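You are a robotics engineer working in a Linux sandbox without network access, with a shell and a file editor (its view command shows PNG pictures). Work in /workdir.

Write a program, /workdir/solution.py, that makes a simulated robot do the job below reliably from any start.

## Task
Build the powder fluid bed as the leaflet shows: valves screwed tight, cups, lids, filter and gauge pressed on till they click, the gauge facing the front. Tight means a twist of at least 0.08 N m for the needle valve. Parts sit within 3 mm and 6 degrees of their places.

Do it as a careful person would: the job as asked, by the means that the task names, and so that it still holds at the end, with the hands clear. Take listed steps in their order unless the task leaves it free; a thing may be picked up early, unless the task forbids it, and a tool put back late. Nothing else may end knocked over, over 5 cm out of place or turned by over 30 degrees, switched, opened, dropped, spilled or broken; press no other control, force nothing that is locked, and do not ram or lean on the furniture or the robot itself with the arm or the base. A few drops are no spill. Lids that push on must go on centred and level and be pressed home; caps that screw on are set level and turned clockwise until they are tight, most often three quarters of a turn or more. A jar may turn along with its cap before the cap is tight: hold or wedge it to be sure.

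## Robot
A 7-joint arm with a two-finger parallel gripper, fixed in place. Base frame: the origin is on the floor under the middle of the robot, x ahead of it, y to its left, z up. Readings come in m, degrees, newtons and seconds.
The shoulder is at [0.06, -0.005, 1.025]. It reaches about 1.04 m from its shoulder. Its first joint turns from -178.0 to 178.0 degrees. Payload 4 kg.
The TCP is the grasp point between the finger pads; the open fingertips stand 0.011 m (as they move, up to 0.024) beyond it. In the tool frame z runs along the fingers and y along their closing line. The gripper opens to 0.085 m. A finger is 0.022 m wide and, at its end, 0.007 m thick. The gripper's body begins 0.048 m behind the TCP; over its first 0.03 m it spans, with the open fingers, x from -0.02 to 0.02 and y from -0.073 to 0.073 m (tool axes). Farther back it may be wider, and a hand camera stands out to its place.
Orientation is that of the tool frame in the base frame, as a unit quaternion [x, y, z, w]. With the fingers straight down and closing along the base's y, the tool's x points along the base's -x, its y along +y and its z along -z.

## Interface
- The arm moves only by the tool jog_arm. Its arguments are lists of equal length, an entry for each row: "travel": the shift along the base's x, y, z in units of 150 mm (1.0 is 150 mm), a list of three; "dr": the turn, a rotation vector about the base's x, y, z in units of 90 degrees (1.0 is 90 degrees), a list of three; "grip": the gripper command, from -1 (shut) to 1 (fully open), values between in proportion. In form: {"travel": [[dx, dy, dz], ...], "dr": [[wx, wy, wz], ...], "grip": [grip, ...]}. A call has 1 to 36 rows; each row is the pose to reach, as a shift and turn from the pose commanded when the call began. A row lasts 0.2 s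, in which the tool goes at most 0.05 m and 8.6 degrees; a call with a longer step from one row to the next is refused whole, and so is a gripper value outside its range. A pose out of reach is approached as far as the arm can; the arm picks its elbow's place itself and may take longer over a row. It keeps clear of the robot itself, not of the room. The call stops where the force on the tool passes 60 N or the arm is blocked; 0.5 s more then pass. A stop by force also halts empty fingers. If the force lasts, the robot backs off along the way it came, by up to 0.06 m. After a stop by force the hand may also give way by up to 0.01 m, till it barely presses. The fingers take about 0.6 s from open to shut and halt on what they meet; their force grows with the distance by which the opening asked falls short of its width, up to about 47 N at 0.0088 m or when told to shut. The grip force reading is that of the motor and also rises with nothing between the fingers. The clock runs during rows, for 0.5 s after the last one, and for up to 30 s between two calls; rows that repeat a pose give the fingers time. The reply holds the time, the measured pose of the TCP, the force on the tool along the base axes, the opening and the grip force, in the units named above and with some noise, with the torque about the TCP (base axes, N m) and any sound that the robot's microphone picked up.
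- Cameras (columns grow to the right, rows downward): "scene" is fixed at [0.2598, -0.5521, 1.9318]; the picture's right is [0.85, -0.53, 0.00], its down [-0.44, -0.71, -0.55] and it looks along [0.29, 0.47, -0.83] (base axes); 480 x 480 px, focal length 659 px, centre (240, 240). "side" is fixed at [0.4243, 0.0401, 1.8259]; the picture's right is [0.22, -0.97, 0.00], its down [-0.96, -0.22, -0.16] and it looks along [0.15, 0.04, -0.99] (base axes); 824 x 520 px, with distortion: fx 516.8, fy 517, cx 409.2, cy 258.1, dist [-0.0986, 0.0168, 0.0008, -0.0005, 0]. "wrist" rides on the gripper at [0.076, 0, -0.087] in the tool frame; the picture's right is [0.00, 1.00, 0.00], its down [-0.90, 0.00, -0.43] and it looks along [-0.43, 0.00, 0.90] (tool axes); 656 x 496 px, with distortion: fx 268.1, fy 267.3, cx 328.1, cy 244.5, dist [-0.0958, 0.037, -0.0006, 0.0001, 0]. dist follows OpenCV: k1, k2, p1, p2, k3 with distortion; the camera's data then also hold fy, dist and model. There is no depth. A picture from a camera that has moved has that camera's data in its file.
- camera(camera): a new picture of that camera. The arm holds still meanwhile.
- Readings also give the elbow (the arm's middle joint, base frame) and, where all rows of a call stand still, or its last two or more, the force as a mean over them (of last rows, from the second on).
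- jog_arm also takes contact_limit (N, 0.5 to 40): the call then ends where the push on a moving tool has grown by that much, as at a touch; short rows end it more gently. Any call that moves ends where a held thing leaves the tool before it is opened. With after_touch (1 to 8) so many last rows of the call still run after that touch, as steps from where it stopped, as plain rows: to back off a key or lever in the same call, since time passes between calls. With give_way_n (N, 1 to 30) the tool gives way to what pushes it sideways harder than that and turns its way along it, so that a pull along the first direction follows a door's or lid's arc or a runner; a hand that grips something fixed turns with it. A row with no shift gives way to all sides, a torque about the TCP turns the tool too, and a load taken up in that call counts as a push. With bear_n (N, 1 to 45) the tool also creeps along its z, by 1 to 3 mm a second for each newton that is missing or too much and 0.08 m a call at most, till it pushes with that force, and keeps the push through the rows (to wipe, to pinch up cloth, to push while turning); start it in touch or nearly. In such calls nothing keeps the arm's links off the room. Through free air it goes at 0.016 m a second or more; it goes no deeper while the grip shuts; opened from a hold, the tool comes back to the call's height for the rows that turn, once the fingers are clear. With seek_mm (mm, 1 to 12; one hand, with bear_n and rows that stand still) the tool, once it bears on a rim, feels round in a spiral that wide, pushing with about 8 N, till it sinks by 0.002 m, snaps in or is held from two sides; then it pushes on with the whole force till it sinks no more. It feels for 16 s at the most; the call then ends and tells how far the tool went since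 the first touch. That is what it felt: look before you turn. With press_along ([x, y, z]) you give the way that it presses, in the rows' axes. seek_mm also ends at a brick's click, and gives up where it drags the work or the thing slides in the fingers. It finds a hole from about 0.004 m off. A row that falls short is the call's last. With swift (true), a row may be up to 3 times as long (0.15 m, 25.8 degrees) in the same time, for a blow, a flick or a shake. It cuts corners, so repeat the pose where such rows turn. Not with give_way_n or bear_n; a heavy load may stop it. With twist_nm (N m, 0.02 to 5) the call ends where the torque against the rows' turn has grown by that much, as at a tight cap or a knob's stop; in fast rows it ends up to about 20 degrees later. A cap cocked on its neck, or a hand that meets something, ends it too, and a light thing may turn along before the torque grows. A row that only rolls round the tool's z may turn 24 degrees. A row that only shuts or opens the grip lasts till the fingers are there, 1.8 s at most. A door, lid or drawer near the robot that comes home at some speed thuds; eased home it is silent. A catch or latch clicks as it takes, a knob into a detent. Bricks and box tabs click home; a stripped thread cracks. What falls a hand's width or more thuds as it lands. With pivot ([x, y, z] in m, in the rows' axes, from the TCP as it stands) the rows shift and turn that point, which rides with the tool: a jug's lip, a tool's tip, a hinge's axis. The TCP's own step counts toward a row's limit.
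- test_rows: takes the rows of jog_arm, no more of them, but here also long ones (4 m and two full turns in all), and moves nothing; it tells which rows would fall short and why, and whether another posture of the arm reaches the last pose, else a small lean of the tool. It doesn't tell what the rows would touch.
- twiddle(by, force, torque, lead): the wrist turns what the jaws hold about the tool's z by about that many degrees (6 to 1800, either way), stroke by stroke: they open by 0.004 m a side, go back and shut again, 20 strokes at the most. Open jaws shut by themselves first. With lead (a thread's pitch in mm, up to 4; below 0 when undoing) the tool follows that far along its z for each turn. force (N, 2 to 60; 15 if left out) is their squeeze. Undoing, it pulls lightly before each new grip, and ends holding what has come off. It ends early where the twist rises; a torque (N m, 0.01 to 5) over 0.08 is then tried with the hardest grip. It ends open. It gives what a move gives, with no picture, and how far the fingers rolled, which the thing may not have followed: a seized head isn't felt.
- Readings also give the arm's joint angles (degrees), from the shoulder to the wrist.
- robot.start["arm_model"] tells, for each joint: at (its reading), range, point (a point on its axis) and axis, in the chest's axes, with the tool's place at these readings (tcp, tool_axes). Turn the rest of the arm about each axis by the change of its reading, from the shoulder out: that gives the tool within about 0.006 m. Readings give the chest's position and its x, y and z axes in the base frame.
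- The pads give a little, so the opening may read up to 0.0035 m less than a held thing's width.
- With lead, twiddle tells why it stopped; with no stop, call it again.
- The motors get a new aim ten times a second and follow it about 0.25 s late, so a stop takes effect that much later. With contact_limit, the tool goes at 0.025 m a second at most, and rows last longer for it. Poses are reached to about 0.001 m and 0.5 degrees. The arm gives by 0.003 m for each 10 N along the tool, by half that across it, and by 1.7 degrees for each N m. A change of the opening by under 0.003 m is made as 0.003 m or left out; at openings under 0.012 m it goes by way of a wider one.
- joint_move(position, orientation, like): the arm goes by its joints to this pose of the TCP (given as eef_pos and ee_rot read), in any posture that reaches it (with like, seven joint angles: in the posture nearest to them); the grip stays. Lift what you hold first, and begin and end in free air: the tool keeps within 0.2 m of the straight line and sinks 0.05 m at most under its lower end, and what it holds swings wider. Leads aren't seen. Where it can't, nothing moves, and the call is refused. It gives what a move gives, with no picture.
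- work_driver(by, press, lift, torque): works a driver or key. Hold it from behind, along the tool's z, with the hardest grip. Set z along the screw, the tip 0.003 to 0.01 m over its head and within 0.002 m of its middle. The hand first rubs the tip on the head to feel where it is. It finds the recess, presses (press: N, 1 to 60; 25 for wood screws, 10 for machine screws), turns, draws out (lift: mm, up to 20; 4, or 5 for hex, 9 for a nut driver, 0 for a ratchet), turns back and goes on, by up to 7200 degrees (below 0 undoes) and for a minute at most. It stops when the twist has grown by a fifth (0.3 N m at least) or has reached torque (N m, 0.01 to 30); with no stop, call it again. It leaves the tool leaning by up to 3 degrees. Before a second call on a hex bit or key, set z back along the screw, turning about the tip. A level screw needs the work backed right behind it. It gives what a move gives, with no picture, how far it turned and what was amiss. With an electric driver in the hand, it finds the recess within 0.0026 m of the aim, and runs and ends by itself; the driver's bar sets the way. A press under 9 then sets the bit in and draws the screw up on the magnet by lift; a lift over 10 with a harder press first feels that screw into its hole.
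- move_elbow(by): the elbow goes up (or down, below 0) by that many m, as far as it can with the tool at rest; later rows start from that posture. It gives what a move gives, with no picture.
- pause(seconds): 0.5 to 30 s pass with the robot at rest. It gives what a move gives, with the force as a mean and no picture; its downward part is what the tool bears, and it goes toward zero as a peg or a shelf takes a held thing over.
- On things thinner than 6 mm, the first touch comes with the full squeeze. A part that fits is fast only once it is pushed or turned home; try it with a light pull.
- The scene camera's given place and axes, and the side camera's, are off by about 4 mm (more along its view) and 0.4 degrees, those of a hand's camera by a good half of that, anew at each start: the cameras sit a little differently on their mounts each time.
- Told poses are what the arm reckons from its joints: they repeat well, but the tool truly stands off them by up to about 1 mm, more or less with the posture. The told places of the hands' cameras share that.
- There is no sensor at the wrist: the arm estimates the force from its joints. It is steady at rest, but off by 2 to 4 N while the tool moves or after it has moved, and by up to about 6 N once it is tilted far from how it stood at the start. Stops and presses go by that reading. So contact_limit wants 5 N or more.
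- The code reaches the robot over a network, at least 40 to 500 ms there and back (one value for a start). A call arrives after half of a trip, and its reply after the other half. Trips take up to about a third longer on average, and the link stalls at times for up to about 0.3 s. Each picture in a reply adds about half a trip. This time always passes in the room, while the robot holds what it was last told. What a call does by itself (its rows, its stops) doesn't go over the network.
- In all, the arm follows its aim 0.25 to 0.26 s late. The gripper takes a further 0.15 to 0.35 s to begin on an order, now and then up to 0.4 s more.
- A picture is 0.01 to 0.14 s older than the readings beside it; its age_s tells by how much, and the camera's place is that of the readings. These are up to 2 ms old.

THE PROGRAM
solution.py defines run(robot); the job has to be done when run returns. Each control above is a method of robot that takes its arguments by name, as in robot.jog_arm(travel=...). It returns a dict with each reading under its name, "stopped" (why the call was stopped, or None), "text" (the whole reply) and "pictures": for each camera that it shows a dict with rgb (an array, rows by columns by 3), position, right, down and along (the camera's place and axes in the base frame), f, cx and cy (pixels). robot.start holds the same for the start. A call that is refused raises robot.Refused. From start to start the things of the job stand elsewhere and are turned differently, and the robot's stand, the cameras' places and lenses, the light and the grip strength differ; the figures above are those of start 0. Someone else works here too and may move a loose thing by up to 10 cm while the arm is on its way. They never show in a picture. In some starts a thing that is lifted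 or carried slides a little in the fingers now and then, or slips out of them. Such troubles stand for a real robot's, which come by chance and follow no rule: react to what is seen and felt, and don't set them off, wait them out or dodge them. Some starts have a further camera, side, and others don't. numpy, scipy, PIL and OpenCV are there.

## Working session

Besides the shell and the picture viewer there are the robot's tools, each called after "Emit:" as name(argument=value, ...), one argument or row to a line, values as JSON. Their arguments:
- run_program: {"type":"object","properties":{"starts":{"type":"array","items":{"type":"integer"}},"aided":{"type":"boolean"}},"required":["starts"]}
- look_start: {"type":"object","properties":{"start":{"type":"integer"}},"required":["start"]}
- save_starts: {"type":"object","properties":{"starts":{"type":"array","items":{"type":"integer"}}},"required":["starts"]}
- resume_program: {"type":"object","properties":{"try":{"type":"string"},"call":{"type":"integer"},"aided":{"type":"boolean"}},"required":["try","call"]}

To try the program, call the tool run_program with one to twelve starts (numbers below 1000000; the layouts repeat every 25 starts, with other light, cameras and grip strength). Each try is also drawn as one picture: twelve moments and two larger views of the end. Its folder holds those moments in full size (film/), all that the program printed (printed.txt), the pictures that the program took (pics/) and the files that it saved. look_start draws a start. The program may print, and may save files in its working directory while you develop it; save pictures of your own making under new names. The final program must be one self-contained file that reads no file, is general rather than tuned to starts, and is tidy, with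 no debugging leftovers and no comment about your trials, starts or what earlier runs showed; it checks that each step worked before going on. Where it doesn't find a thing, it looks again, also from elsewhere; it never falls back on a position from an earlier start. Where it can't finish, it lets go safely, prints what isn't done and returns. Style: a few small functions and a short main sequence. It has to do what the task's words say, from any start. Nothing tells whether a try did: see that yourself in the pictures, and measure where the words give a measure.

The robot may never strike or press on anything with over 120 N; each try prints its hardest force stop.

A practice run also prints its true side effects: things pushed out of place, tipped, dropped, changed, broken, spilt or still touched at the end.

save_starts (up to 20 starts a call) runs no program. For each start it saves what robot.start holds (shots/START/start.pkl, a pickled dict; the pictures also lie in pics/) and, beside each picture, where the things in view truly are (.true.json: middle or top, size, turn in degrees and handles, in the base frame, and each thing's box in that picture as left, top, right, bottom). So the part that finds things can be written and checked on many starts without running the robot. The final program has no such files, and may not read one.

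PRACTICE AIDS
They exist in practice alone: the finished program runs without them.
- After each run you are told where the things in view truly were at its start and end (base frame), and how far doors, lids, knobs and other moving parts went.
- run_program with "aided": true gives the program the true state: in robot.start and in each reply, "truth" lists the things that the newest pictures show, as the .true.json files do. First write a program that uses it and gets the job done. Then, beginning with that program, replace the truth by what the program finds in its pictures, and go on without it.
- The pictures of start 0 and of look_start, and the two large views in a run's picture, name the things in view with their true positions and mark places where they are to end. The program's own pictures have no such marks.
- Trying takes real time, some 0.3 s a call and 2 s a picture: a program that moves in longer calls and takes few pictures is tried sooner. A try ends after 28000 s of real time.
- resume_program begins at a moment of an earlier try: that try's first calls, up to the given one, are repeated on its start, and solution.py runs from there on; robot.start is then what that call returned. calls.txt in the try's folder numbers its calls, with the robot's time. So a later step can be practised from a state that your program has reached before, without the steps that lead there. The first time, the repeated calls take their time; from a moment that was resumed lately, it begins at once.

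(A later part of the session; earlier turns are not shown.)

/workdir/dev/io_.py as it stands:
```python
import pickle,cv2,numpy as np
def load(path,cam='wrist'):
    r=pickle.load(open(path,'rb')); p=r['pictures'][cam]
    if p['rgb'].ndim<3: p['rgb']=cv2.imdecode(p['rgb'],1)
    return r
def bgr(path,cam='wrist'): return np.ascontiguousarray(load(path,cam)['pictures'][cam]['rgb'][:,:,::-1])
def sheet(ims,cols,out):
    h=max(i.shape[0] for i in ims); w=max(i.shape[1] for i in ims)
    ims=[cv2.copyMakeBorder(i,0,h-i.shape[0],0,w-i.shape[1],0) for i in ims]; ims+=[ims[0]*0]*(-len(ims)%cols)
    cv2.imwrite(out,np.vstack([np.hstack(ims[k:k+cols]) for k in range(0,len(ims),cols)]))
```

```bash
cd /workdir; cat src/i_plan.py src/j_act.py src/k_main.py
```

```text
# ---------------------------------------------------------------- planning grips and routes

PITCHES = np.arange(-172.5, 181, 7.5)
ROOMS = ((8 * MM, 0), (5 * MM, 0.5), (3 * MM, 1.5))  # room beside each open finger, and its cost
APPROACH, DETOUR, GOOD_ENOUGH = 35 * MM, 4, 6
DIAL = at((0, 0), 45)
JAWS = {  # a frame whose y is the closing line, the width there, how far past it the fingertips go, and a cost
    "valve": [(at((0, 0), 27), 25, (7, 3.5), 0), (at((0, 0), 5), 6.8, (0,), 2.9),
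              (at((0, 0), 17) @ LYING, 33.7, (5,), 3)],
    "disc": [(at((0, 0), 5), 33.2, (0.5, -1, 4), 0)],
    "cup": [(at((0, 0), 54), 49.2, (12, 6), 0), (at((0, 0), 38), 49.2, (8,), 0.7), (at((0, 0), 15), 51, (8,), 2),
            (at((0, 0), 36) @ LYING, 72, (4,), 3)],
    "lid": [(at((0, 0), 19), 17.2, (5, 2.5, 0), 0), (at((0, 0), 9), 51.5, (2, 6), 2)],
    "filter": [(at((0, 0), 44), 27.5, (10, 5), 0), (at((0, 0), 30), 27.5, (6,), 1)],
    "gauge": [(DIAL @ spin(Z, turn), 20, (10, 4), 0) for turn in (0, 180)]
    + [(DIAL @ spin(Y, swing) @ spin(Z, 90), 39.4, (5, 2), 0.8 + 1.5 * (swing % 180 > 0)) for swing in range(0, 360, 30)],
}
SET_DOWN = {"valve": [LYING], "disc": [UPRIGHT], "cup": [UPRIGHT, LYING], "lid": [UPRIGHT, spin(X, 50)],
            "filter": [LYING], "gauge": [LYING, FACE_UP]}
ENTRY = {"valve": 12, "disc": 4, "cup": 16, "lid": 6, "filter": 12, "gauge": 12}  # how deep a part goes into its seat


def pitched(frame, pitch, opening, depth):
    """A tool pose that points down the frame's z, pitched about its y, with the fingertips so far past its origin."""
    return frame @ spin(Y, 180 + pitch) @ pose(Z * (depth - fingertip(opening)))


@lru_cache(maxsize=None)
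def holds_of(name):
    """All ways to hold a part at which the hand touches it with the pads alone."""
    holds, points = [], SHAPES[name].points[::2]
    for frame, width, depths, cost in JAWS[name.split()[-1]]:
        hand = hand_shape(round(width) + 5)
        for pitch, (rank, depth) in itertools.product(PITCHES, enumerate(depths)):
            grasp = pitched(frame, pitch, width * MM, depth * MM)
            if (depth >= 3.4 * np.sin(np.radians(pitch)) ** 2 - 1 and (cost < 3 or pitch in (0, 180))
                    and hand.distance(apply(inverse(grasp), points)).min() > MM):
                holds.append(Hold(grasp, width * MM, cost + 0.6 * rank + (angle(grasp[:3, 2], -Z) / 60) ** 2))
    return holds


def variants(part, frame, step=15):
    """The frames of a round part that look alike, starting with one whose y is level."""
    if part.kind == "gauge":
        return frame[None]
    start = np.degrees(np.arctan2(frame[2, 1], frame[2, 0])) if abs(frame[2, 2]) < 0.99 else 0
    return np.array([frame @ spin(Z, start - turn) for turn in range(0, 360, step)])


def backed(tool):
    return tool @ pose(-APPROACH * Z)


class Surroundings:
    """What the hand has to keep clear of around a spot."""

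    def __init__(self, things, spot):
        self.things = [thing for thing in things if not thing.small]
        cloud = np.vstack([thing.skin for thing in things])
        span, order = dist(cloud, spot), np.arange(len(cloud))
        self.cloud = cloud[(span < 0.06) | (span < 0.2) & (order % 5 == 0) | (cloud[:, 2] > 0.87) & (span < 0.4)]
        kit = np.vstack([thing.skin for thing in self.things])
        self.sides = kit[:, 1].min() - 0.12, kit[:, 1].max() + 0.12

    def awkwardness(self, tools, hover=0.91):
        """A cost for each pose, endless where the arm cannot take it or hover over it."""
        above = tools.copy()
        above[..., 2, 3] = np.maximum(tools[..., 2, 3] + APPROACH, hover)
        lean, wrist_y = angle(tools[..., :3, 2], -Z), tools[..., 1, 3] - WRIST_TO_TCP * tools[..., 1, 2]
        load = np.maximum(strain(tools), strain(above))
        fine = (load < 0.95) & (lean < 62) & (self.sides[0] < wrist_y) & (wrist_y < self.sides[1])
        return np.where(fine, 1.5 * load ** 2 + (lean / 45) ** 2 + 0.3 * (roll_of(tools) / 120) ** 2, np.inf)

    def clearance(self, tool, opening):
        hand = hand_shape(round(opening / MM))
        corners = apply(tool, corners_of(hand))
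        gap = corners[:, 2].min() - TABLE
        if gap > 0:
            local = apply(inverse(tool), self.cloud)
            local = local[(local[:, 2] < 0.035) & (np.abs(local[:, 1]) < 0.09) & (np.abs(local[:, 0] - 0.02) < 0.1)]
            gap = min(gap, hand.distance(local).min(initial=1))
        if gap > 0:
            gap = min([gap] + [thing.distance(corners).min() for thing in self.things])
        return gap

    def tightness(self, tool, opening):
        gap = self.clearance(tool, opening)
        return 4 * max(0, 1 - gap / (7 * MM)) ** 2 if gap > 1.2 * MM else np.inf


@dataclass
class Goal:
    """Where to put a part: a seat in the frame of a host, or without one a free place."""
    host: Thing
    seat: np.ndarray

    @property
    def frame(self):
        return self.host.frame @ self.seat if self.host else self.seat


class Site:
    """A place of a part, and the best way to have each hold on it there."""

    def __init__(self, scene, part, goal, holds=None):
        self.goal, self.holds, self.known = goal, holds or holds_of(part.name), {}
        frame = shifted(goal.frame, 2 * MM * Z * bool(goal.host))
        self.frames = variants(part, frame)
        self.around = Surroundings(scene.others(part), part.at(frame).middle)
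        self.tools = self.frames[None] @ np.array([hold.grasp for hold in self.holds])[:, None]
        self.costs = self.around.awkwardness(self.tools)
        self.bounds = self.costs.min(1)

    def best(self, index):
        """The cost, the part's turn about its own axis and the opening for one of the holds."""
        if index not in self.known:
            best, width = (np.inf, None, None), self.holds[index].width
            for k in np.argsort(self.costs[index]):
                tool, cost = self.tools[index, k], self.costs[index, k]
                if cost >= best[0]:
                    break
                shut = self.around.tightness(tool, width)
                for room, extra in ROOMS:
                    if cost + extra + shut < best[0]:
                        opening = min(width + 2 * room, FULL_OPENING)
                        total = cost + extra + max(shut, self.around.tightness(tool, opening))
                        if total < best[0]:
                            best = total, pose(axes=self.goal.frame[:3, :3].T @ self.frames[k][:3, :3]), opening
            self.known[index] = best
        return self.known[index]


@dataclass
class Move:
    """How to grip a part and where to take it."""
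    cost: float
    part: Thing = None
    hold: Hold = None
    turn: np.ndarray = None
    opening: float = 0.0
    goal: Goal = None


def transfer(part, start, end, limit=np.inf):
    best = Move(limit)
    own = np.array([hold.cost for hold in start.holds])
    bounds = own + start.bounds + end.bounds
    for index in np.argsort(bounds):
        if bounds[index] >= best.cost:
            break
        cost, turn, opening = start.best(index)
        if own[index] + cost + end.bounds[index] < best.cost:
            cost += own[index] + end.best(index)[0]
            if cost < best.cost:
                best = Move(cost, part, start.holds[index], turn, opening, end.goal)
    return best


def route(part, start, stops, end, depth, limit=np.inf):
    """The first move on the cheapest way with at most so many stops, with the cost of the whole way."""
    best = transfer(part, start, end, limit)
    for stop in sorted(stops, key=lambda s: (s.bounds + end.bounds).min()) if depth else ():
        if best.cost < GOOD_ENOUGH + depth * (DETOUR + 2) and best.goal is not end.goal:
            break
        first = transfer(part, start, stop, best.cost - DETOUR)
        rest = first.part and route(part, stop, stops, end, depth - 1, best.cost - DETOUR - first.cost)
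        if rest and rest.part:
            best = replace(first, cost=first.cost + DETOUR + rest.cost)
    return best


def free_spots(scene, part, count=3):
    """Roomy spots within easy reach, on the table between the kit's things or on a board."""
    things = scene.others(part)
    hull = cv2.convexHull(np.vstack([t.skin[:, :2] for t in things if t.kind in ("base", "board")]).astype(np.float32))
    cloud, rated, spots = np.vstack([thing.skin[::4] for thing in things]), [], []
    for x, y in itertools.product(np.arange(0.4, 0.85, 0.015), np.arange(-0.5, 0.5, 0.015)):
        if cv2.pointPolygonTest(hull, (x, y), True) > 0.035:
            inside = [(np.abs(apply(inverse(t.frame), [x, y, 0])[:2]) < 0.065).all() for t in things if t.kind == "board"]
            level = TABLE + BOARD_TOP * MM * any(inside)
            room = dist(cloud[cloud[:, 2] > level + 3 * MM, :2], [x, y]).min()
            if room > part.shape.radius + 3 * MM:
                rated.append((min(room, 0.075) - 0.2 * abs(dist([x, y], SHOULDER[:2]) - 0.56), np.array([x, y, level])))
    for _, spot in sorted(rated, key=lambda entry: -entry[0]):
        if len(spots) < count and all(dist(spot, other) > 0.07 for other in spots):
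            spots.append(spot)
    return spots


def stops_for(scene, part):
    """Places where a part can wait to be gripped anew."""
    goals = [Goal(None, resting(part, spin(Z, heading) @ rest, spot, spot[2]))
             for spot in free_spots(scene, part) for rest in SET_DOWN[part.kind]
             for heading in ((0,) if rest is UPRIGHT else range(0, 360, 45))]
    if part.kind in ("valve", "filter", "gauge") and scene.rack.frame is not None:
        holes = [Goal(scene.rack, at(spot, RACK_TOP - STEM) @ spin(Z, heading))
                 for spot in RACK_HOLES for heading in range(0, 360, 45 if part.kind == "gauge" else 360)]
        goals += [hole for hole in holes if all(other.distance(part.at(hole.frame).skin[::5]).min() > 5 * MM
                                                for other in scene.others(part) if other.small)]
    return [Site(scene, part, goal) for goal in goals]


def next_move(scene, pairs):
    """The best move toward bringing one of the parts to its goal: direct, by way of stops, or clearing the way."""
    sites = [(part, Site(scene, part, Goal(None, part.frame)), Site(scene, part, goal)) for part, goal in pairs]
    best, stops = Move(np.inf), {}
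    for depth, limit in enumerate((np.inf, GOOD_ENOUGH + DETOUR, 99)):
        for part, start, end in sites if not depth or best.cost > limit else ():
            if depth and part not in stops:
                stops[part] = stops_for(scene, part)
            move = route(part, start, stops.get(part, ()), end, depth, best.cost)
            best = move if move.part else best
    loose = [thing for thing in scene.others() if thing.small]
    gaps = [(other.distance(part.skin[::5]).min(), other) for part, _ in pairs for other in loose if other is not part]
    for gap, other in sorted(gaps, key=lambda entry: entry[0]):
        if not best.part and gap < 0.04:
            start = Site(scene, other, Goal(None, other.frame))
            moves = [transfer(other, start, stop) for stop in stops_for(scene, other)
                     if dist(stop.goal.frame[:3, 3], other.middle) > 0.07]
            best = min(moves + [best], key=lambda move: move.cost)
    return best


# ---------------------------------------------------------------- handling parts

GRIP_PUSH, FULL_PUSH = 22, 45  # newtons
PRESS_SPOTS = {"cup": (72, 39), "lid": (11.6, 25), "filter": (55, 12), "gauge": (64.7, 0)}  # height and opening in mm
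VALVE_GAP, VALVE_TURNS = 4 * MM, 3


def take(scene, move):
    """Goes to the part, looking on the way, grips it and lifts it. Fails if something has moved meanwhile."""
    arm, part, grasp = scene.arm, move.part, move.turn @ move.hold.grasp
    scene.rise()
    arm.grip(move.opening)
    scene.travel(scene.raised(backed(part.frame @ grasp)))
    if not scene.look(part):
        return False
    scene.go(backed(part.frame @ grasp))
    if not scene.look(part):
        return False
    tool = part.frame @ grasp
    scene.go(backed(tool))
    arm.feel((tool - arm.aim)[:3, 3])
    if dist(arm.tool[:3, 3], tool[:3, 3]) > 4 * MM:
        raise Mishap(f"the fingers met something on the way to the {part.name}")
    arm.grip(0)
    if abs(arm.width - move.hold.width + 1.5 * MM) > 4 * MM:
        arm.grip(move.opening)
        raise Mishap(f"the fingers did not get the {part.name}")
    measured = shifted(tool, (arm.tool[:3, 3] - tool[:3, 3]) @ tool[:3, 2] * tool[:3, 2])
    scene.held, scene.origin, part.views = part, arm.tool, ()
    scene.hold = Hold(inverse(part.frame @ move.turn) @ measured, arm.width)
    arm.shift(20 * MM * Z, step=5 * MM)
    return True


def hover(scene, goal):
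    """Carries the held part to just over its goal; gives the tool's pose at the goal and the opening to let go."""
    part, gap = scene.held, (ENTRY[scene.held.kind] * bool(goal.host) + 5) * MM * Z
    for _ in range(4):
        if goal.host and goal.host.frame is None:
            scene.find()
        if goal.host and goal.host.frame is None:
            break
        cost, turn, opening = Site(scene, part, goal, [scene.hold]).best(0)
        if np.isinf(cost):
            break

        def aim():
            return goal.frame @ turn @ scene.hold.grasp

        scene.travel(scene.raised(shifted(aim(), gap)))
        if scene.look(goal.host):
            scene.go(shifted(aim(), gap + 3 * MM * Z))
            if scene.look(goal.host):
                scene.go(shifted(aim(), gap))
                return aim(), opening
    raise Mishap(f"there is no way to set the {part.name} down there")


def lower(scene, goal, tool):
    """Lowers the held part until it touches; where it lands on the rim of its seat, feels for the way in."""
    arm, kind = scene.arm, scene.held.kind
    stuck = min(0.6 * ENTRY[kind], 4) * MM + VALVE_GAP * (kind == "valve") if goal.host else np.inf
    arm.feel((tool - arm.aim)[:3, 3] - 2.5 * MM * Z)
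    if arm.tool[2, 3] - tool[2, 3] > stuck:
        arm.bear_down(8)
    if arm.tool[2, 3] - tool[2, 3] > stuck:
        arm.bear_down(12, seek_mm=4)
    return arm.tool[2, 3] - tool[2, 3] < stuck


def let_go(scene, opening):
    arm, part = scene.arm, scene.held
    part.frame = arm.tool @ inverse(scene.hold.grasp)
    arm.grip(opening)
    scene.held = None
    arm.shift(-APPROACH * arm.tool[:3, 2], step=7 * MM)


def put(scene, goal):
    """Sets the held part down at its goal, with a push where it has to click."""
    arm, part = scene.arm, scene.held
    for _ in range(3):
        tool, opening = hover(scene, goal)
        if lower(scene, goal, tool):
            if goal.host is scene.base and part.kind in PRESS_SPOTS and not arm.snaps:
                arm.bear_down(GRIP_PUSH if angle(tool[:3, 2], -Z) < 25 else 10)
            let_go(scene, opening)
            if goal.host:
                part.frame = shifted(goal.frame, VALVE_GAP * Z * (part.kind == "valve" and goal.host is scene.base))
            scene.look(part)
            return
        arm.shift(20 * MM * Z, step=5 * MM)
    raise Mishap(f"the {part.name} does not go in")


def press_home(scene, part, goal):
    """Presses on a part from above with the fingertips until it clicks."""
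    arm, (height, opening) = scene.arm, np.array(PRESS_SPOTS[part.kind]) * MM
    touches = [pitched(pose(height * Z), pitch, opening, 0) @ pose(11 * MM * X * np.sign(pitch))
               for pitch in np.arange(-45, 46, 7.5)]
    touches = np.array([spin(Z, turn) @ touch for turn in range(0, 360, 15) for touch in touches])
    around = Surroundings(scene.others(part), part.middle)
    costs = around.awkwardness(goal.frame @ touches, hover=0.89) + angle(touches[:, :3, 2], -Z) / 15
    touch = next((touches[k] for k in np.argsort(costs)
                  if np.isfinite(costs[k]) and around.clearance(goal.frame @ touches[k], opening) > 4 * MM), None)
    if touch is None:
        raise Mishap(f"the hand cannot get at the top of the {part.name}")
    scene.rise()
    arm.grip(opening)
    scene.travel(shifted(goal.frame @ touch, 25 * MM * Z))
    if scene.look(scene.base):
        scene.go(shifted(goal.frame @ touch, 8 * MM * Z))
        arm.feel(-12 * MM * Z)
        for newtons in (20, 32, FULL_PUSH):
            if not arm.snaps:
                arm.bear_down(newtons)
        if not arm.snaps:
            arm.shift(-3 * MM * Z, step=0.5 * MM)
        arm.shift(APPROACH * Z, step=7 * MM)
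    return arm.snaps > 0


def stroke_for(scene, valve, goal, opening):
    """A hold on the valve, in the seat's frame, from which the hand can turn it far, and by how many degrees."""
    around, best = Surroundings(scene.others(valve), valve.middle), (0, None, 0)
    turns = np.array([spin(Z, -turn) for turn in range(0, 360, 10)])
    for pitch in sorted(np.arange(-37.5, 38, 7.5), key=abs):
        grasps = turns @ pitched(at((0, 0), 27), pitch, 25 * MM, 5 * MM)
        costs = around.awkwardness(goal.frame @ grasps, hover=0)
        fine = [cost < 2 and around.clearance(goal.frame @ grasp, opening) > 3 * MM for cost, grasp in zip(costs, grasps)]
        for first in range(len(fine)):
            degrees = 10 * min((fine[first:] + fine[:first] + [False]).index(False) - 1, 28)
            best = max(best, (degrees - 2 * abs(pitch), grasps[first], degrees), key=lambda entry: entry[0])
        if best[2] > 160:
            break
    if best[1] is None:
        raise Mishap("the hand cannot turn the valve")
    return best[1:]


def screw_tight(scene, valve, goal):
    """Turns a valve clockwise, stroke by stroke, until it resists twice running."""
    arm, opening, sink = scene.arm, 37 * MM, VALVE_GAP / (360 * VALVE_TURNS)
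    grasp, sweep = stroke_for(scene, valve, goal, opening)
    total, swept, refusals = 0, 0, 0

    def aim(degrees, lift=0):
        return goal.frame @ pose(Z * (lift + max(VALVE_GAP - sink * total, 0))) @ spin(Z, -degrees) @ grasp

    scene.rise()
    arm.grip(opening)
    scene.travel(aim(0, APPROACH))
    if not scene.look(scene.base):
        return False
    scene.go(aim(0, APPROACH))
    if not arm.feel(-APPROACH * Z):
        raise Mishap("the fingers met something on the way to the valve")
    while refusals < 2 and total < 360 * (VALVE_TURNS + 1):
        back = np.arange(swept, 0, -7) if sweep - swept < 40 else ()
        swept = 0 if len(back) else swept
        scene.go(*map(aim, back), aim(swept))
        arm.grip(0)
        if arm.width < 20 * MM:
            raise Mishap("the fingers did not get the valve")
        before, step = arm.tool, 8 if total + sweep - swept < 360 * VALVE_TURNS - 20 else 4
        degrees = np.arange(step, sweep - swept + 1, step)[:36]
        free = arm.jog(np.outer(degrees, -sink * Z), np.outer(degrees, -Z), twist_nm=0.2,
                       pivot=((goal.frame - arm.tool)[:3, 3] * [1, 1, 0]).tolist())
        arm.grip(opening)
        turned_by = (20 - rotation_between(before, arm.tool)[2]) % 360 - 20
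        total, swept = total + turned_by, swept + turned_by
        refusals = 0 if free else 1 + refusals * (turned_by < 35)
    arm.shift(APPROACH * Z, step=7 * MM)
    valve.frame, valve.views = goal.frame, ()
    return refusals > 1 or total > 360 * VALVE_TURNS


def recover(scene):
    """After a mishap: sets down what is still held where it came from, and takes the hand up and clear."""
    arm, part = scene.arm, scene.held
    arm.shift(-20 * MM * arm.tool[:3, 2] if not part else 20 * MM * Z, step=5 * MM)
    if part and arm.width > 3 * MM:
        scene.hold = replace(scene.hold, width=arm.width)
        with suppress(Mishap):
            scene.travel(scene.raised(scene.origin))
            arm.feel((scene.origin - arm.aim)[:3, 3] - 3 * MM * Z)
    if part:
        let_go(scene, min(scene.hold.width + 12 * MM, FULL_OPENING))
        scene.lose(part)
    arm.follow(between(arm.aim, scene.raised(arm.aim)))
    arm.unwind()


# ---------------------------------------------------------------- the job

STEPS = (
    [("valve", at(spot, PORT_TOP - STEM)) for spot in VALVE_PORTS],
    [("disc", at(spot, 46)) for spot in SOCKETS.values()],
    [(f"{hue} cup", at(spot, 34)) for hue, spot in SOCKETS.items()],
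    [(f"{hue} lid", at(spot, 100)) for hue, spot in SOCKETS.items()],
    [(name, at(spot, PORT_TOP - STEM)) for name, spot in PORTS.items()],
)


def sits_at(part, goal):
    """Whether a part is in its seat, though perhaps not yet screwed or pressed home."""
    off = inverse(goal.frame) @ part.frame
    turn = dist(rotation_between(np.eye(4), off)) if part.kind == "gauge" else angle(off[:3, 2], Z)
    return dist(off[:2, 3]) < 2.2 * MM and off[2, 3] < (7 if part.kind == "valve" else 3.5) * MM and turn < 7


def fasten(scene, part, goal):
    if part.kind == "valve":
        return screw_tight(scene, part, goal)
    return part.kind == "disc" or scene.arm.snaps > 0 or press_home(scene, part, goal)


def advance(scene, seats):
    """Does the next thing for one step of the leaflet, and strikes off the seat if that completes it."""
    if scene.last_seen or any(thing.name in ["base"] + [name for name, _ in seats] for thing in scene.missing()):
        scene.find()
    pairs = [(part, Goal(scene.base, seat)) for name, seat in seats for part in scene.others() if part.name == name]
    if scene.base.frame is None or not pairs:
        raise Mishap("not found: " + ", ".join(thing.name for thing in scene.missing()))
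    for part, goal in pairs:
        if sits_at(part, goal):
            if fasten(scene, part, goal):
                scene.attach(part, goal.seat)
                seats[:] = [entry for entry in seats if entry[1] is not goal.seat]
            return
    move = next_move(scene, [(part, goal) for part, goal in pairs if part.kind not in ("valve", "disc") or goal.seat is seats[0][1]])
    if not move.part:
        raise Mishap("no way to grip the " + " or the ".join(sorted({part.name for part, _ in pairs})))
    scene.arm.snaps = 0
    if take(scene, move):
        put(scene, move.goal)


def do_step(scene, step):
    """Works at one step of the leaflet; gives the seats that it could not fill."""
    seats, tries = list(step), 0
    while seats and tries < 12:
        count = len(seats)
        try:
            advance(scene, seats)
        except Mishap as mishap:
            print(f"Trying again: {mishap}.")
            recover(scene)
            tries += 1
        tries = tries + 1 if len(seats) == count else 0
    return seats


def run(robot):
    scene = Scene(Arm(robot))
    scene.arm.unwind()
    scene.survey()
    for number, step in enumerate(STEPS):
        left = do_step(scene, step)
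        if left:
            print("Not done: " + ", ".join(name for name, _ in left + sum(STEPS[number + 1:], [])))
            break
    else:
        print("The fluid bed is built.")
    scene.travel(leaning([0.5, 0, 1.0], 10))
```

```bash
cd /workdir; cat src/e_match.py src/f_find.py
```

```text
# ---------------------------------------------------------------- fitting shapes to pictures

FINE, WIDE, WIDEST = (3.5, 2.5, 1.5, 1.5), (7, 5, 3.5, 2.5, 1.5), (14, 10, 7, 5, 3.5, 2.5, 1.5, 1.5)


@dataclass(eq=False)
class Thing:
    """A thing on the table. It has no frame while it is not found; its views show it where it is now."""
    name: str
    frame: np.ndarray = None
    shape: Shape = None
    views: tuple = ()

    def __post_init__(self):
        self.shape = self.shape or SHAPES[self.name]

    def at(self, frame):
        return replace(self, frame=frame)

    @property
    def small(self):
        return self.shape.radius < 0.1

    @property
    def kind(self):
        return self.name.split()[-1]

    @property
    def middle(self):
        return apply(self.frame, self.shape.middle)

    @property
    def skin(self):
        return apply(self.frame, self.shape.points)

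    def distance(self, points):
        return self.shape.distance(apply(inverse(self.frame), points))


def share_of(view, colours, pixels):
    """For each row of pixels, how much they have the colour of that row."""
    result = np.full(pixels.shape[:-1], 0.5)
    for colour in set(colours) & set(COLOURS):
        result[colours == colour] = sample(view.layer(colour), pixels[colours == colour])
    return result


def visible_outline(view, thing, others):
    outline = thing.shape.outline(apply(inverse(thing.frame), view.eye))
    seen = view.sees(apply(thing.frame, outline[0]), others)
    return [part[seen] for part in outline]


def match_edges(view, frame, outline, reach):
    """For each point of an outline: the nearest fitting edge, its normal and its strength."""
    points, tangents, inward, inner, outer = outline
    pixels = view.project(apply(frame, points))
    along, into = (view.project(apply(frame, points + 0.1 * MM * way)) - pixels for way in (tangents, inward))
    normals = unit(along)[:, ::-1] * [1, -1]
    normals *= np.where(np.sum(normals * into, -1, keepdims=True) < 0, -1, 1)
    steps = np.arange(-reach - 2, reach + 2.1, 0.5)
    spots = pixels[:, None] + steps[:, None] * normals[:, None]
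    profile, share = sample(view.even, spots), share_of(view, inner, spots)
    slope = dist(profile[:, 4:], profile[:, :-4])
    before, here, after, steps = slope[:, 1:-3], slope[:, 2:-2], slope[:, 3:-1], steps[4:-4]
    merit = ((here >= before) & (here > after)) * np.sqrt(np.minimum(here, 0.6)) * np.exp(-(steps / reach) ** 2)
    merit *= (0.4 + share[:, 8:]) * (1 - 0.6 * share[:, :-8] * (inner != outer)[:, None])
    best = np.arange(len(points)), merit.argmax(1)
    offset = steps[best[1]] + 0.25 * (before - after)[best] / np.minimum((before - 2 * here + after)[best], -1e-6)
    strength = (merit[best] > 0) * np.clip((here[best] - 0.04) / 0.1, 0, 1)
    return pixels + np.clip(offset, -reach, reach)[:, None] * normals, normals, strength


def edge_equations(view, frame, points, match, about, tolerance):
    """Weighted linear equations for a shift and a turn of the frame about a point."""
    targets, normals, strength = match
    points = apply(frame, points)
    pixels = view.project(points)
    errors = np.sum((targets - pixels) * normals, -1)
    slopes = np.sum((view.project(points[:, None] + 1e-5 * np.eye(3)) - pixels[:, None]) * normals[:, None], -1) / 1e-5
    weights = np.sqrt(strength * min(1, 60 / len(points))) / (1 + (errors / tolerance) ** 2) / (0.3 + 0.2 * tolerance)
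    return weights[:, None] * np.hstack([slopes, np.cross(points - about, slopes)]), weights * errors


def play(shift_mm, turn_degrees, axes=np.eye(3)):
    """How far a pose may plausibly be off, along and about three axes."""
    sizes = np.r_[np.ones(3) * shift_mm * MM, np.ones(3) * np.radians(turn_degrees)]
    return np.kron(np.eye(2), axes) * sizes


def fit(thing, views, others, freedom, reaches=WIDE):
    """Moves the thing, within its freedom, until its outline lies on the edges in the pictures."""
    start, centre, state = thing.frame, thing.middle, np.zeros(6)
    for number, reach in enumerate(reaches):
        if number % 2 == 0:
            outlines = [(view, visible_outline(view, thing, others)) for view in views]
        matches = [(view, outline[0], match_edges(view, thing.frame, outline, reach))
                   for view, outline in outlines if len(outline[0]) > 5]
        for _ in range(3 if matches else 0):
            rows, errors = map(np.concatenate, zip(*(
                edge_equations(view, thing.frame, points, match, thing.middle, 0.6 * reach)
                for view, points, match in matches)))
            rows = rows @ freedom
            state += np.linalg.solve(rows.T @ rows + np.eye(6), rows.T @ errors - state)
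            thing.frame = nudged(start, freedom @ state, centre)


def calibrated_mount(base, views):
    """Fits the base and the camera's place on the hand together, from views that differ in roll."""
    start, state = base.frame, np.zeros(12)
    sizes = np.r_[np.diag(play((20, 20, 0.01), (0.01, 0.01, 5))), np.diag(play((2, 2, 3), 0.4))]
    for reach in (9, 7) + WIDE + FINE[2:]:
        outlines = [visible_outline(view, base, ()) for view in views]
        matches = [(view, outline[0], match_edges(view, base.frame, outline, reach))
                   for view, outline in zip(views, outlines) if len(outline[0]) > 5]
        for _ in range(3):
            normal, push = np.eye(12), -state
            for view, points, match in matches:
                rows, errors = edge_equations(view, base.frame, points, match, base.frame[:3, 3], 0.6 * reach)
                own, _ = edge_equations(view, base.frame, points, match, view.eye, 0.6 * reach)
                rows = np.hstack([rows, -own @ np.kron(np.eye(2), view.frame[:3, :3])]) * sizes * 2
                normal, push = normal + rows.T @ rows, push + rows.T @ errors * 2
            state = state + np.linalg.solve(normal, push)
            base.frame = nudged(start, (state * sizes)[:6], start[:3, 3])
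            mount = nudged(np.eye(4), (state * sizes)[6:], np.zeros(3))
            for view in views:
                view.remount(mount)
    return mount


def painted(view, thing, most=250):
    """What a picture would show of a thing: points, their colours and the pixels that each stands for."""
    points, colours, normals = thing.skin, thing.shape.colours, thing.shape.normals @ thing.frame[:3, :3].T
    depth = dist(points, view.eye)
    order = np.argsort(depth)
    order = order[np.sum(normals * (view.eye - points), -1)[order] > 0]
    cell = 1.3 * thing.shape.spacing * view.lens[0, 0] / max((thing.middle - view.eye) @ view.frame[:3, 2], 0.05)
    front = order[np.unique(view.project(points[order]) // cell @ [1, 4096], return_index=True)[1]]
    front = front[np.isin(colours[front], list(COLOURS))]
    stride = 1 + len(front) // most
    return points[front[::stride]], colours[front[::stride]], stride * cell ** 2


def agreement(thing, views, others):
    """The shares of its outline and of its colours that the pictures confirm, and of it that is in sight."""
    edges, colours, sight = [np.zeros(0)], [np.zeros(0)], 0
    for view in views:
        points, names, _ = painted(view, thing)
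        seen = view.sees(points, others)
        outline = visible_outline(view, thing, others)
        if seen.sum() > 5 and len(outline[0]) > 5:
            targets, _, strength = match_edges(view, thing.frame, outline, 2.5)
            edges.append(strength * (dist(targets, view.project(apply(thing.frame, outline[0]))) < 1.3))
            colours.append(share_of(view, names[seen], view.project(points[seen])[:, None])[:, 0])
            sight = max(sight, seen.mean())
    return (np.concatenate(edges).mean(), np.concatenate(colours).mean(), sight) if sight else (0, 0, 0)


# ---------------------------------------------------------------- searching pictures for things

UPRIGHT, LYING, FACE_UP, INVERTED = (spin(X, degrees) for degrees in (0, 90, -90, 180))
ANY, ALL_ROUND, FACING_ROBOT = (0,), range(0, 360, 18), range(-162, -17, 6)
EVIDENCE = {"white": 0.4, "dial": 0.5, "grey": 0.2}


@dataclass
class Looks:
    """How to search for a kind of thing: the colours of its telling patches (none for its own hue), their least
    and most area in square mm, its resting poses with their headings, and how far it may tilt from them."""
    colours: tuple
    area: tuple
    rests: list
    tilt: float = 0.01
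    reaches: tuple = FINE


LOOKS = {
    "base": Looks(("orange",), (150, 7000), [(UPRIGHT, range(0, 360, 5))], reaches=WIDE),
    "leaflet": Looks(("paper",), (15e3, 1e6), [(spin(X, 65), FACING_ROBOT)], reaches=(30, 30, 20) + WIDEST),
    "board": Looks(("wood",), (12e3, 7e4), [(UPRIGHT, FACING_ROBOT)], reaches=WIDEST),
    "cup": Looks((), (150, 4500), [(UPRIGHT, ANY), (LYING, ALL_ROUND), (INVERTED, ANY)], 6),
    "filter": Looks(("blue",), (200, 2500), [(UPRIGHT, ANY), (LYING, ALL_ROUND)], 8),
    "lid": Looks((), (400, 4500), [(UPRIGHT, ANY), (INVERTED, ANY), (spin(X, 139), ALL_ROUND[::2]),
                                   (spin(X, 35), ALL_ROUND[::2])], 6),
    "gauge": Looks(("black", "glare"), (250, 4000), [
        (rest, ALL_ROUND) for rest in (UPRIGHT, LYING, FACE_UP, spin(Y, 112), spin(Y, -112))], 8),
    "valve": Looks(("black",), (150, 2000), [(UPRIGHT, ANY), (LYING, ALL_ROUND), (INVERTED, ANY)], 8),
    "disc": Looks(("cream",), (250, 2500), [(UPRIGHT, ANY), (LYING, ALL_ROUND[:10])], 1.5),
}


def in_workspace(point):
    return 0.33 < point[0] < 1.15 and abs(point[1]) < 0.7


def unexplained(view, known):
    """A mask of the pixels that neither the hand nor a known thing accounts for."""
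    mask = view.free.astype(np.float32)
    for thing in known:
        if thing.kind != "board" and view.sees(thing.skin[::20]).any():
            points, _, area = painted(view, thing, most=10 ** 6)
            for pixel in view.project(points).round().astype(int).tolist():
                cv2.circle(mask, pixel, round(area ** 0.5), 0, -1)
    return mask


def patches(masks, colour, area):
    """The middles of crisp, unexplained patches of a colour, each from the view that shows it best."""
    found, kept = [], []
    for view, mask in masks.items():
        picked = cv2.morphologyEx((view.layer(colour) * mask > 0.5).astype(np.uint8), cv2.MORPH_OPEN, np.ones((3, 3)))
        contrast = cv2.morphologyEx(view.even, cv2.MORPH_GRADIENT, np.ones((5, 5))).max(-1)
        inner = cv2.erode(view.free.astype(np.uint8), np.ones((5, 5)), borderValue=0)
        for rim in cv2.findContours(picked, cv2.RETR_LIST, cv2.CHAIN_APPROX_NONE)[0]:
            moments, (columns, rows) = cv2.moments(rim), rim[:, 0].T
            if moments["m00"] < 12 or cv2.contourArea(rim, True) > 0:
                continue
            pixel = np.array([moments["m10"], moments["m01"]]) / moments["m00"]
            spot = view.on_level(pixel, TABLE + 0.03)[0]
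            size = cv2.contourArea((view.on_level(rim, TABLE + 0.03)[:, :2] / MM).astype(np.float32))
            crispness = np.percentile(contrast[rows, columns], 20) * min(size / area[0], 2)
            if area[0] < size < area[1] and in_workspace(spot):
                rank = dist(spot, view.eye) + (not inner[rows, columns].all()) + (crispness < 0.5)
                found.append((rank, view, pixel, spot, size ** 0.5 * MM, crispness))
    for _, view, pixel, spot, size, crispness in sorted(found, key=lambda patch: patch[0]):
        if all(dist(spot, other[3]) > 0.5 * max(size, 0.03) for other in kept):
            kept.append((crispness, view, pixel, spot))
    return [patch[1:] for patch in sorted(kept, key=lambda patch: -patch[0])[:12]]


def colour_support(masks, thing, shifts):
    """For each shift of a thing: the area in square mm that shows its colours, less that which does not."""
    total, middle = np.zeros(len(shifts)), thing.middle
    for view, mask in masks.items():
        points, colours, area = painted(view, thing, most=150 if thing.small else 400)
        pixels = view.project(points)[:, None] + view.project(middle + shifts) - view.project(middle)
        weights = np.array([EVIDENCE.get(colour, 1) for colour in colours])[:, None] * sample(mask, pixels)
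        scale = (middle - view.eye) @ view.frame[:3, 2] / view.lens[0, 0] / MM
        total += np.sum(weights * (share_of(view, colours, pixels) - 0.35), 0) * area * scale ** 2
    return total / len(masks)


def resting(thing, frame, spot, level=TABLE):
    """The frame shifted so that the thing rests at that level with its middle over the spot."""
    placed = thing.at(frame)
    return shifted(frame, np.r_[(spot - placed.middle)[:2], level - placed.skin[:, 2].min()])


def guesses(thing, colour, view, pixel, masks):
    """The resting poses that explain a patch best."""
    grid = np.array(list(itertools.product(range(-2, 3), range(-2, 3), [0]))) * max(3 * MM, thing.shape.radius / 16)
    ray, found = view.rays(pixel)[0], []
    lifts = np.outer(np.linspace(0, 0.025, 5 if thing.small else 1), ray / ray[2])

    def best_of(frame, shifts):
        support = colour_support(masks, thing.at(frame), shifts)
        return support.max(), shifted(frame, shifts[support.argmax()])

    def anchored(frame):
        frame = resting(thing, frame, view.on_level(pixel, TABLE + 0.03)[0])
        points, colours, _ = painted(view, thing.at(frame))
        anchor = (points[colours == colour] if colour in colours else points).mean(0)
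        return best_of(shifted(frame, view.on_level(pixel, anchor[2])[0] - anchor), np.vstack(grid + lifts[:, None]))

    def climbed(guess, step):
        for _ in range(8):
            turns = [nudged(guess[1], np.r_[0, 0, 0, Z * np.radians(turn)], thing.at(guess[1]).middle)
                     for turn in {0, step, -step}]
            better = max((best_of(frame, grid / 2) for frame in turns), key=lambda other: other[0])
            if better[0] <= guess[0] + 0.005 * abs(guess[0]):
                break
            guess = better
        return guess

    for rest, headings in LOOKS[thing.kind].rests:
        tried, step = [anchored(spin(Z, heading) @ rest) for heading in headings], np.ptp(headings[:2]) / 2
        found += [(guess, step) for before, guess, after in zip(tried[-1:] + tried, tried, tried[1:] + tried)
                  if guess[0] >= max(before[0], after[0], 0)]
    found = [climbed(*peak) for peak in sorted(found, key=lambda peak: -peak[0][0])[:5]]
    return [frame for support, frame in found if support > 0.6 * max(guess[0] for guess in found)]


def candidates(wanted, masks, known):
    """Scored poses at which the pictures show a thing."""
    looks = LOOKS[wanted.kind]
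    freedom = play(4 if wanted.small else (25, 25, 0.01), (looks.tilt, looks.tilt, 8))
    for colour in looks.colours or wanted.name.split()[:1]:
        for view, pixel, spot in patches(masks, colour, looks.area):
            near = sorted((other for other in masks if other is view or other.sees(spot[None])[0]),
                          key=lambda other: (other is not view, dist(other.eye, spot)))[:4]
            for frame in guesses(wanted, colour, view, pixel, {other: masks[other] for other in near[:3]}):
                thing = replace(wanted, frame=frame, views=tuple(near))
                fit(thing, near, known, freedom, looks.reaches)
                edges, colours, _ = agreement(thing, near, known)
                support = colour_support({other: masks[other] for other in near}, thing, np.zeros((1, 3)))[0]
                if (edges > (0.58 if thing.small else 0.35) and colours > 0.42 and len(near) > 1
                        and thing.skin[:, 2].min() > TABLE - 5 * MM):
                    yield support * edges ** 2, thing


def crowds(one, other):
    """Whether two things would stand in each other."""
    if dist(one.middle, other.middle) > one.shape.radius + other.shape.radius:
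        return False
    return max(np.mean(a.distance(b.skin[::3]) < 1.5 * MM) for a, b in ((one, other), (other, one))) > 0.15


def search(missing, views, known):
    """Gives a frame to as many of the missing things as the pictures show."""
    for kinds in ("base", "leaflet", "cup lid filter", "disc", "gauge valve", "board"):
        wanted, found = [thing for thing in missing if thing.kind in kinds.split()], []
        masks = {view: unexplained(view, known) for view in views} if wanted else {}
        scored = [entry for sort in {thing.name: thing for thing in wanted}.values()
                  for entry in candidates(sort, masks, known)]
        for _, candidate in sorted(scored, key=lambda entry: -entry[0]):
            thing = next((t for t in wanted if t.name == candidate.name and t not in found), None)
            if thing and not any(crowds(candidate, other) for other in found):
                thing.frame, thing.views = candidate.frame, candidate.views
                found.append(thing)
        known = known + found
```

```bash
cd /workdir; cat dev/hook.py dev/hook2.py dev/lg.sh dev/dv.py build.py; ls runs/013_start18 | head -20; wc runs/013_start18/log.txt
```

```text
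import pickle as _pk, copy as _cp, time as _tm
class Spy:
    def __init__(s,r): s.__dict__['r']=r; s.__dict__['n']=0; s.__dict__['calls']=0; s.__dict__['last']=r.start; s.__dict__['log']=open('log.txt','w')
    def say(s,*a): print(*a,file=s.log,flush=True)
    def __getattr__(s,k):
        f=getattr(s.r,k)
        if k in('start','Refused'): return f
        def g(**kw):
            r=f(**kw); s.calls+=1
            if k=='camera':
                _S['truth']=r.get('truth'); q=_cp.deepcopy(r); q['last']={a:b for a,b in s.last.items() if a not in('pictures','truth')}; p=q['pictures'][kw['camera']]; p['rgb']=cv2.imencode('.png',p['rgb'])[1]
                _pk.dump(q,open(f'p{s.n:03d}.pkl','wb')); s.say(f'#{s.calls} pic {s.n}'); s.n+=1
            elif 'eef_pos' in r:
                s.last=r; known=('time','eef_pos','ee_rot','contact_force','wrist_torque','width','gripper_force','joint angles','elbow','chest','joints allow','mean force')
                o={a:b for a,b in kw.items() if a not in('travel','dr','grip','press_along','position','orientation','like','pivot')}
                s.say(f"#{s.calls} {k[:5]}{len(kw.get('grip',[]))} t{r['time']:.0f} p{np.round(np.array(r['eef_pos'])*1000,1).tolist()} F{r['contact_force']} Tz{r['wrist_torque'][2]} w{r['width']*1000:.1f} j{np.round(r['joint angles']).astype(int).tolist()}".replace(', ',','),o or '',[l[:70] for l in r['text'].splitlines() if not l.startswith(known)] or '')
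            return r
        return g
_TN={'valve':'needle valve','disc':'porous disc','cup':'powder cup','lid':'cup lid','filter':'air filter','gauge':'air gauge','base':'fluid bed base','leaflet':'fluid bed leaflet','rack board':'valve and lid board','cup board':'cup and disc board'}
_S={}
def _say(*a): _S['spy'].say(*a)
def _err(t):
    c=[u for u in _S.get('truth') or [] if u['name']==_TN.get(t.name,_TN.get(t.kind))]
    if not c or t.frame is None: return ''
    u=min(c,key=lambda u:dist(u['centre'],t.middle)); m=t.middle if t.kind!='base' else apply(t.frame,[0,0,.025])
    return f"err{((m-u['centre'])*1000).round(1).tolist()} tilt {angle(t.frame[:3,2],Z):.0f}/{u['tilt']}"
def _d(t): return f"{t.name} {(t.middle*1000).round(1).tolist()}" if t.frame is not None else t.name+' NONE'
def _wrap(owner,name,after=None,before=None):
    f=owner[name] if isinstance(owner,dict) else getattr(owner,name)
    def g(*a,**k):
        t=_tm.process_time(); b=before(*a,**k) if before else None; r=f(*a,**k); _S[name]=_S.get(name,0)+_tm.process_time()-t
        if after: after(r,_tm.process_time()-t,b,*a,**k)
        return r
    owner.__setitem__(name,g) if isinstance(owner,dict) else setattr(owner,name,g)
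def _dump(s):
    _pk.dump(dict(mount=s.mount,cast=s.cast,things=[(t.name,t.frame) for t in s.things],held=s.held and s.held.name,hold=s.hold and (s.hold.grasp,s.hold.width),seats=_S.setdefault('seats',[]),calls=_S['spy'].calls),open(f"s{_S['spy'].n-1:03d}.pkl",'wb'))
_G=globals(); _agr=agreement
def agreement(*a): _S['agr']=r=_agr(*a); return r
def _tr(r,dt,b,s,t,v):
    a=np.round(_S['agr'],2).tolist() if _S['agr'] else None
    if a and a[2]>=(.6 if t.small else .4) and (r>.0025 or a[0]<(.65 if t.small else .5) or a[1]<.4): _say(f'   track {b} moved {r*1000:.1f} agr {a}',_err(t))
_wrap(Scene,'track',_tr,lambda s,t,v:(_S.__setitem__('agr',None),_d(t))[1])
_wrap(Scene,'look',lambda r,dt,b,s,f:(_say(f'  look {r} {dt:.1f}s',*( (_d(f),_err(f)) if f else ())),_dump(s)))
_wrap(Scene,'measure_hold',lambda r,dt,b,s,v:_say('  hold',s.held.name,'shift(tool)',((inverse(s.hold.grasp)-inverse(b))@np.r_[s.held.shape.middle,1]*1000)[:3].round(1).tolist(),'rot',rotation_between(inverse(b),inverse(s.hold.grasp)).round(1).tolist(),np.round(_agr(s.held,[v],()),2).tolist(),_err(s.held)),lambda s,v:s.hold.grasp)
def _se(r,dt,b,s,v):
    _say(f'SEARCH {dt:.0f}s mount',(s.mount[:3,3]*1000).round(1))
    for t in b: _say('   ',_d(t),np.round(_agr(t,t.views,s.others(t)),2).tolist() if t.frame is not None else '',_err(t))
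    _dump(s)
_wrap(Scene,'search',_se,lambda s,v:s.missing())
_wrap(Scene,'attach',lambda r,dt,b,s,p,seat:(_say('ATTACH',p.name),_S.setdefault('seats',[]).append((p.name,seat))))
_wrap(_G,'next_move',lambda m,dt,b,s,p:_say(f'PLAN {dt:.1f}s cost {m.cost:.1f}',*((_d(m.part),f'pitch {angle(m.hold.grasp[:3,2],-Z):.0f} w{m.hold.width*1000:.0f} open {m.opening*1000:.0f} holdcost {m.hold.cost:.1f} ->',m.goal.host and m.goal.host.name,(m.goal.frame[:3,3]*1000).round().tolist(),f'tilt {angle(m.goal.frame[:3,2],Z):.0f}') if m.part else ())))
_wrap(_G,'lower',lambda r,dt,b,s,g,t:_say(f'LOWER {s.held.name} {r} gap {((s.arm.tool-t)[:3,3]*1000).round(1).tolist()} lean {angle(t[:3,2],-Z):.0f} roll {roll_of(t):.0f}'))
_wrap(_G,'stroke_for',lambda r,dt,b,*a:_say(f'STROKE {dt:.1f}s pitch {angle(r[0][:3,2],-Z):.0f} sweep {r[1]}'))
for _n in('take','press_home','screw_tight'): _wrap(_G,_n,lambda r,dt,b,*a,_n=_n:_say(_n.upper(),r))
_wrap(_G,'recover',None,lambda s:_say('RECOVER',repr(__import__('sys').exc_info()[1])))
_wrap(_G,'sits_at',lambda r,dt,b,p,g:dist(p.frame[:3,3],g.frame[:3,3])<.02 and _say('SITS',r,p.name,((inverse(g.frame)@p.frame)[:3,3]*1000).round(1).tolist(),f'{angle(p.frame[:3,2],Z):.0f}'))
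_run=run
def run(robot):
    _S['spy']=spy=Spy(robot)
    try: _run(spy)
    finally: _say('CPU',round(_tm.process_time()),{k:round(v) for k,v in _S.items() if isinstance(v,float)},'rss',__import__('resource').getrusage(0).ru_maxrss>>10); print('cpu',round(_tm.process_time()),'calls',spy.calls,'t',spy.last['time'])
#!/bin/bash
# lg.sh run from to : compact log
cut -c1-${W:-200} /workdir/runs/$1/log.txt | sed 's/ j\[[^]]*\]//; s/jog_a/j/; s/contact_limit/cl/; s/the force on the tool changed.*/touch/' | awk -v a=$2 -v b=$3 '/^#/{n=substr($1,2)+0} n>=a&&n<=b'
import os; os.environ['OMP_NUM_THREADS']=os.environ['OPENBLAS_NUM_THREADS']='1'
import sys,glob,time; sys.path[:0]=['/workdir/dev']
from core import *
from io_ import *
Q,B=pickle.load(open('/workdir/dev/ba.pkl','rb'))
def toolof(last): return pose(last['eef_pos'],Rotation.from_quat(last['ee_rot']).as_matrix())
def getview(f,mount=True,cast=None):
    r=load('/workdir/runs/'+f+'.pkl'); s=int(f.split('start')[1].split('/')[0])
    M=pose(Q[s][3:6],Rotation.from_rotvec(Q[s][6:]).as_matrix()) if mount is True and s in Q else np.eye(4) if isinstance(mount,bool) else mount
    v=View(r['pictures']['wrist'],toolof(r['last']),r['last']['width'],M,cast); v.truth=r.get('truth'); return v
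def img(v): return np.ascontiguousarray(v.rgb[:,:,::-1].astype(np.uint8))
STARTS=[28,30,33,34,35,36,38,39,40,42,44,49]
def views(run,ks,mount=np.eye(4),cast=None):
    if cast is None: cast=np.median([getview(f'{run}/p{k:03d}',mount).cast for k in range(5)],0)
    return [getview(f'{run}/p{k:03d}',mount,cast) for k in ks]
def truths(V):
    T={}
    for v in V:
        for t in v.truth or []: T.setdefault((t['name'],tuple(t['centre'][:2])),t)
    return list(T.values())
def overlay(v,things,z=1):
    im=cv2.resize(img(v),None,fx=z,fy=z,interpolation=cv2.INTER_CUBIC)
    for t in things:
        o=visible_outline(v,t,[u for u in things if u is not t])
        for q in v.project(apply(t.frame,o[0])): cv2.circle(im,tuple(((q+.5)*z-.5).round().astype(int)),0 if z<2 else 1,(0,0,255),-1)
    return im
def desc(t):
    a=t.frame[:3,2]; return f"{t.name:11s} {np.round(t.middle*1000,1)} tilt {angle(a,Z):.0f} yaw {np.degrees(np.arctan2(t.frame[1,0],t.frame[0,0])):.0f}"
def state(run,k):
    "view k of a run with the scene state saved with it"
    import os
    j=max(j for j in range(k+1) if os.path.exists(f'/workdir/runs/{run}/s{j:03d}.pkl')) if k>12 else 12
    S=pickle.load(open(f'/workdir/runs/{run}/s{j:03d}.pkl','rb')); v=getview(f'{run}/p{k:03d}',S['mount'],S['cast'])
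    sc=Scene(None); sc.things=[Thing(n,f) for n,f in S['things']]; sc.base,sc.leaflet,sc.rack=sc.things[:3]; sc.mount,sc.cast=S['mount'],S['cast']
    if S['seats']: sc.base.shape=Shape(*sc.base.shape.solids,*(so.moved(seat) for n,seat in S['seats'] for so in SHAPES[n].solids),spacing=3*MM)
    if S['held']:
        sc.hold=Hold(*S['hold']); f=v.tool@inverse(sc.hold.grasp); sc.held=min((t for t in sc.things if t.name==S['held'] and t.frame is not None),key=lambda t:dist(t.frame[:3,3],f[:3,3]))
    return v,sc
def crop(v,things,c,half=60,z=4,cols=((0,0,255),(0,255,0),(255,255,0)),occl=()):
    q=v.project(c).round().astype(int); im=cv2.resize(cv2.copyMakeBorder(img(v),*[half+400]*4,0)[q[1]+400:q[1]+400+2*half,q[0]+400:q[0]+400+2*half],None,fx=z,fy=z,interpolation=cv2.INTER_CUBIC)
    im=(255*(im/255.)**.7).astype(np.uint8)
    for i,t in enumerate(things):
        for a in v.project(apply(t.frame,visible_outline(v,t,[u for u in occl if u is not t])[0])): cv2.circle(im,tuple(((a-q+half+.5)*z-.5).round().astype(int)),1,cols[i%len(cols)],-1)
    return im
import glob,sys
src=''.join(open(f).read() for f in sorted(glob.glob('/workdir/src/*.py')))
open('/workdir/dev/core.py','w').write(src)
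if len(sys.argv)>1: open('/workdir/solution.py','w').write(src+''.join('\n\n'+open(f).read() for f in sys.argv[1:] if f!='final'))
calls.txt
film
film.png
log.txt
p000.pkl
p001.pkl
p002.pkl
p003.pkl
p004.pkl
p005.pkl
p006.pkl
p007.pkl
p008.pkl
p009.pkl
p010.pkl
p011.pkl
p012.pkl
p013.pkl
p014.pkl
p015.pkl
  528  4698 41287 runs/013_start18/log.txt
```

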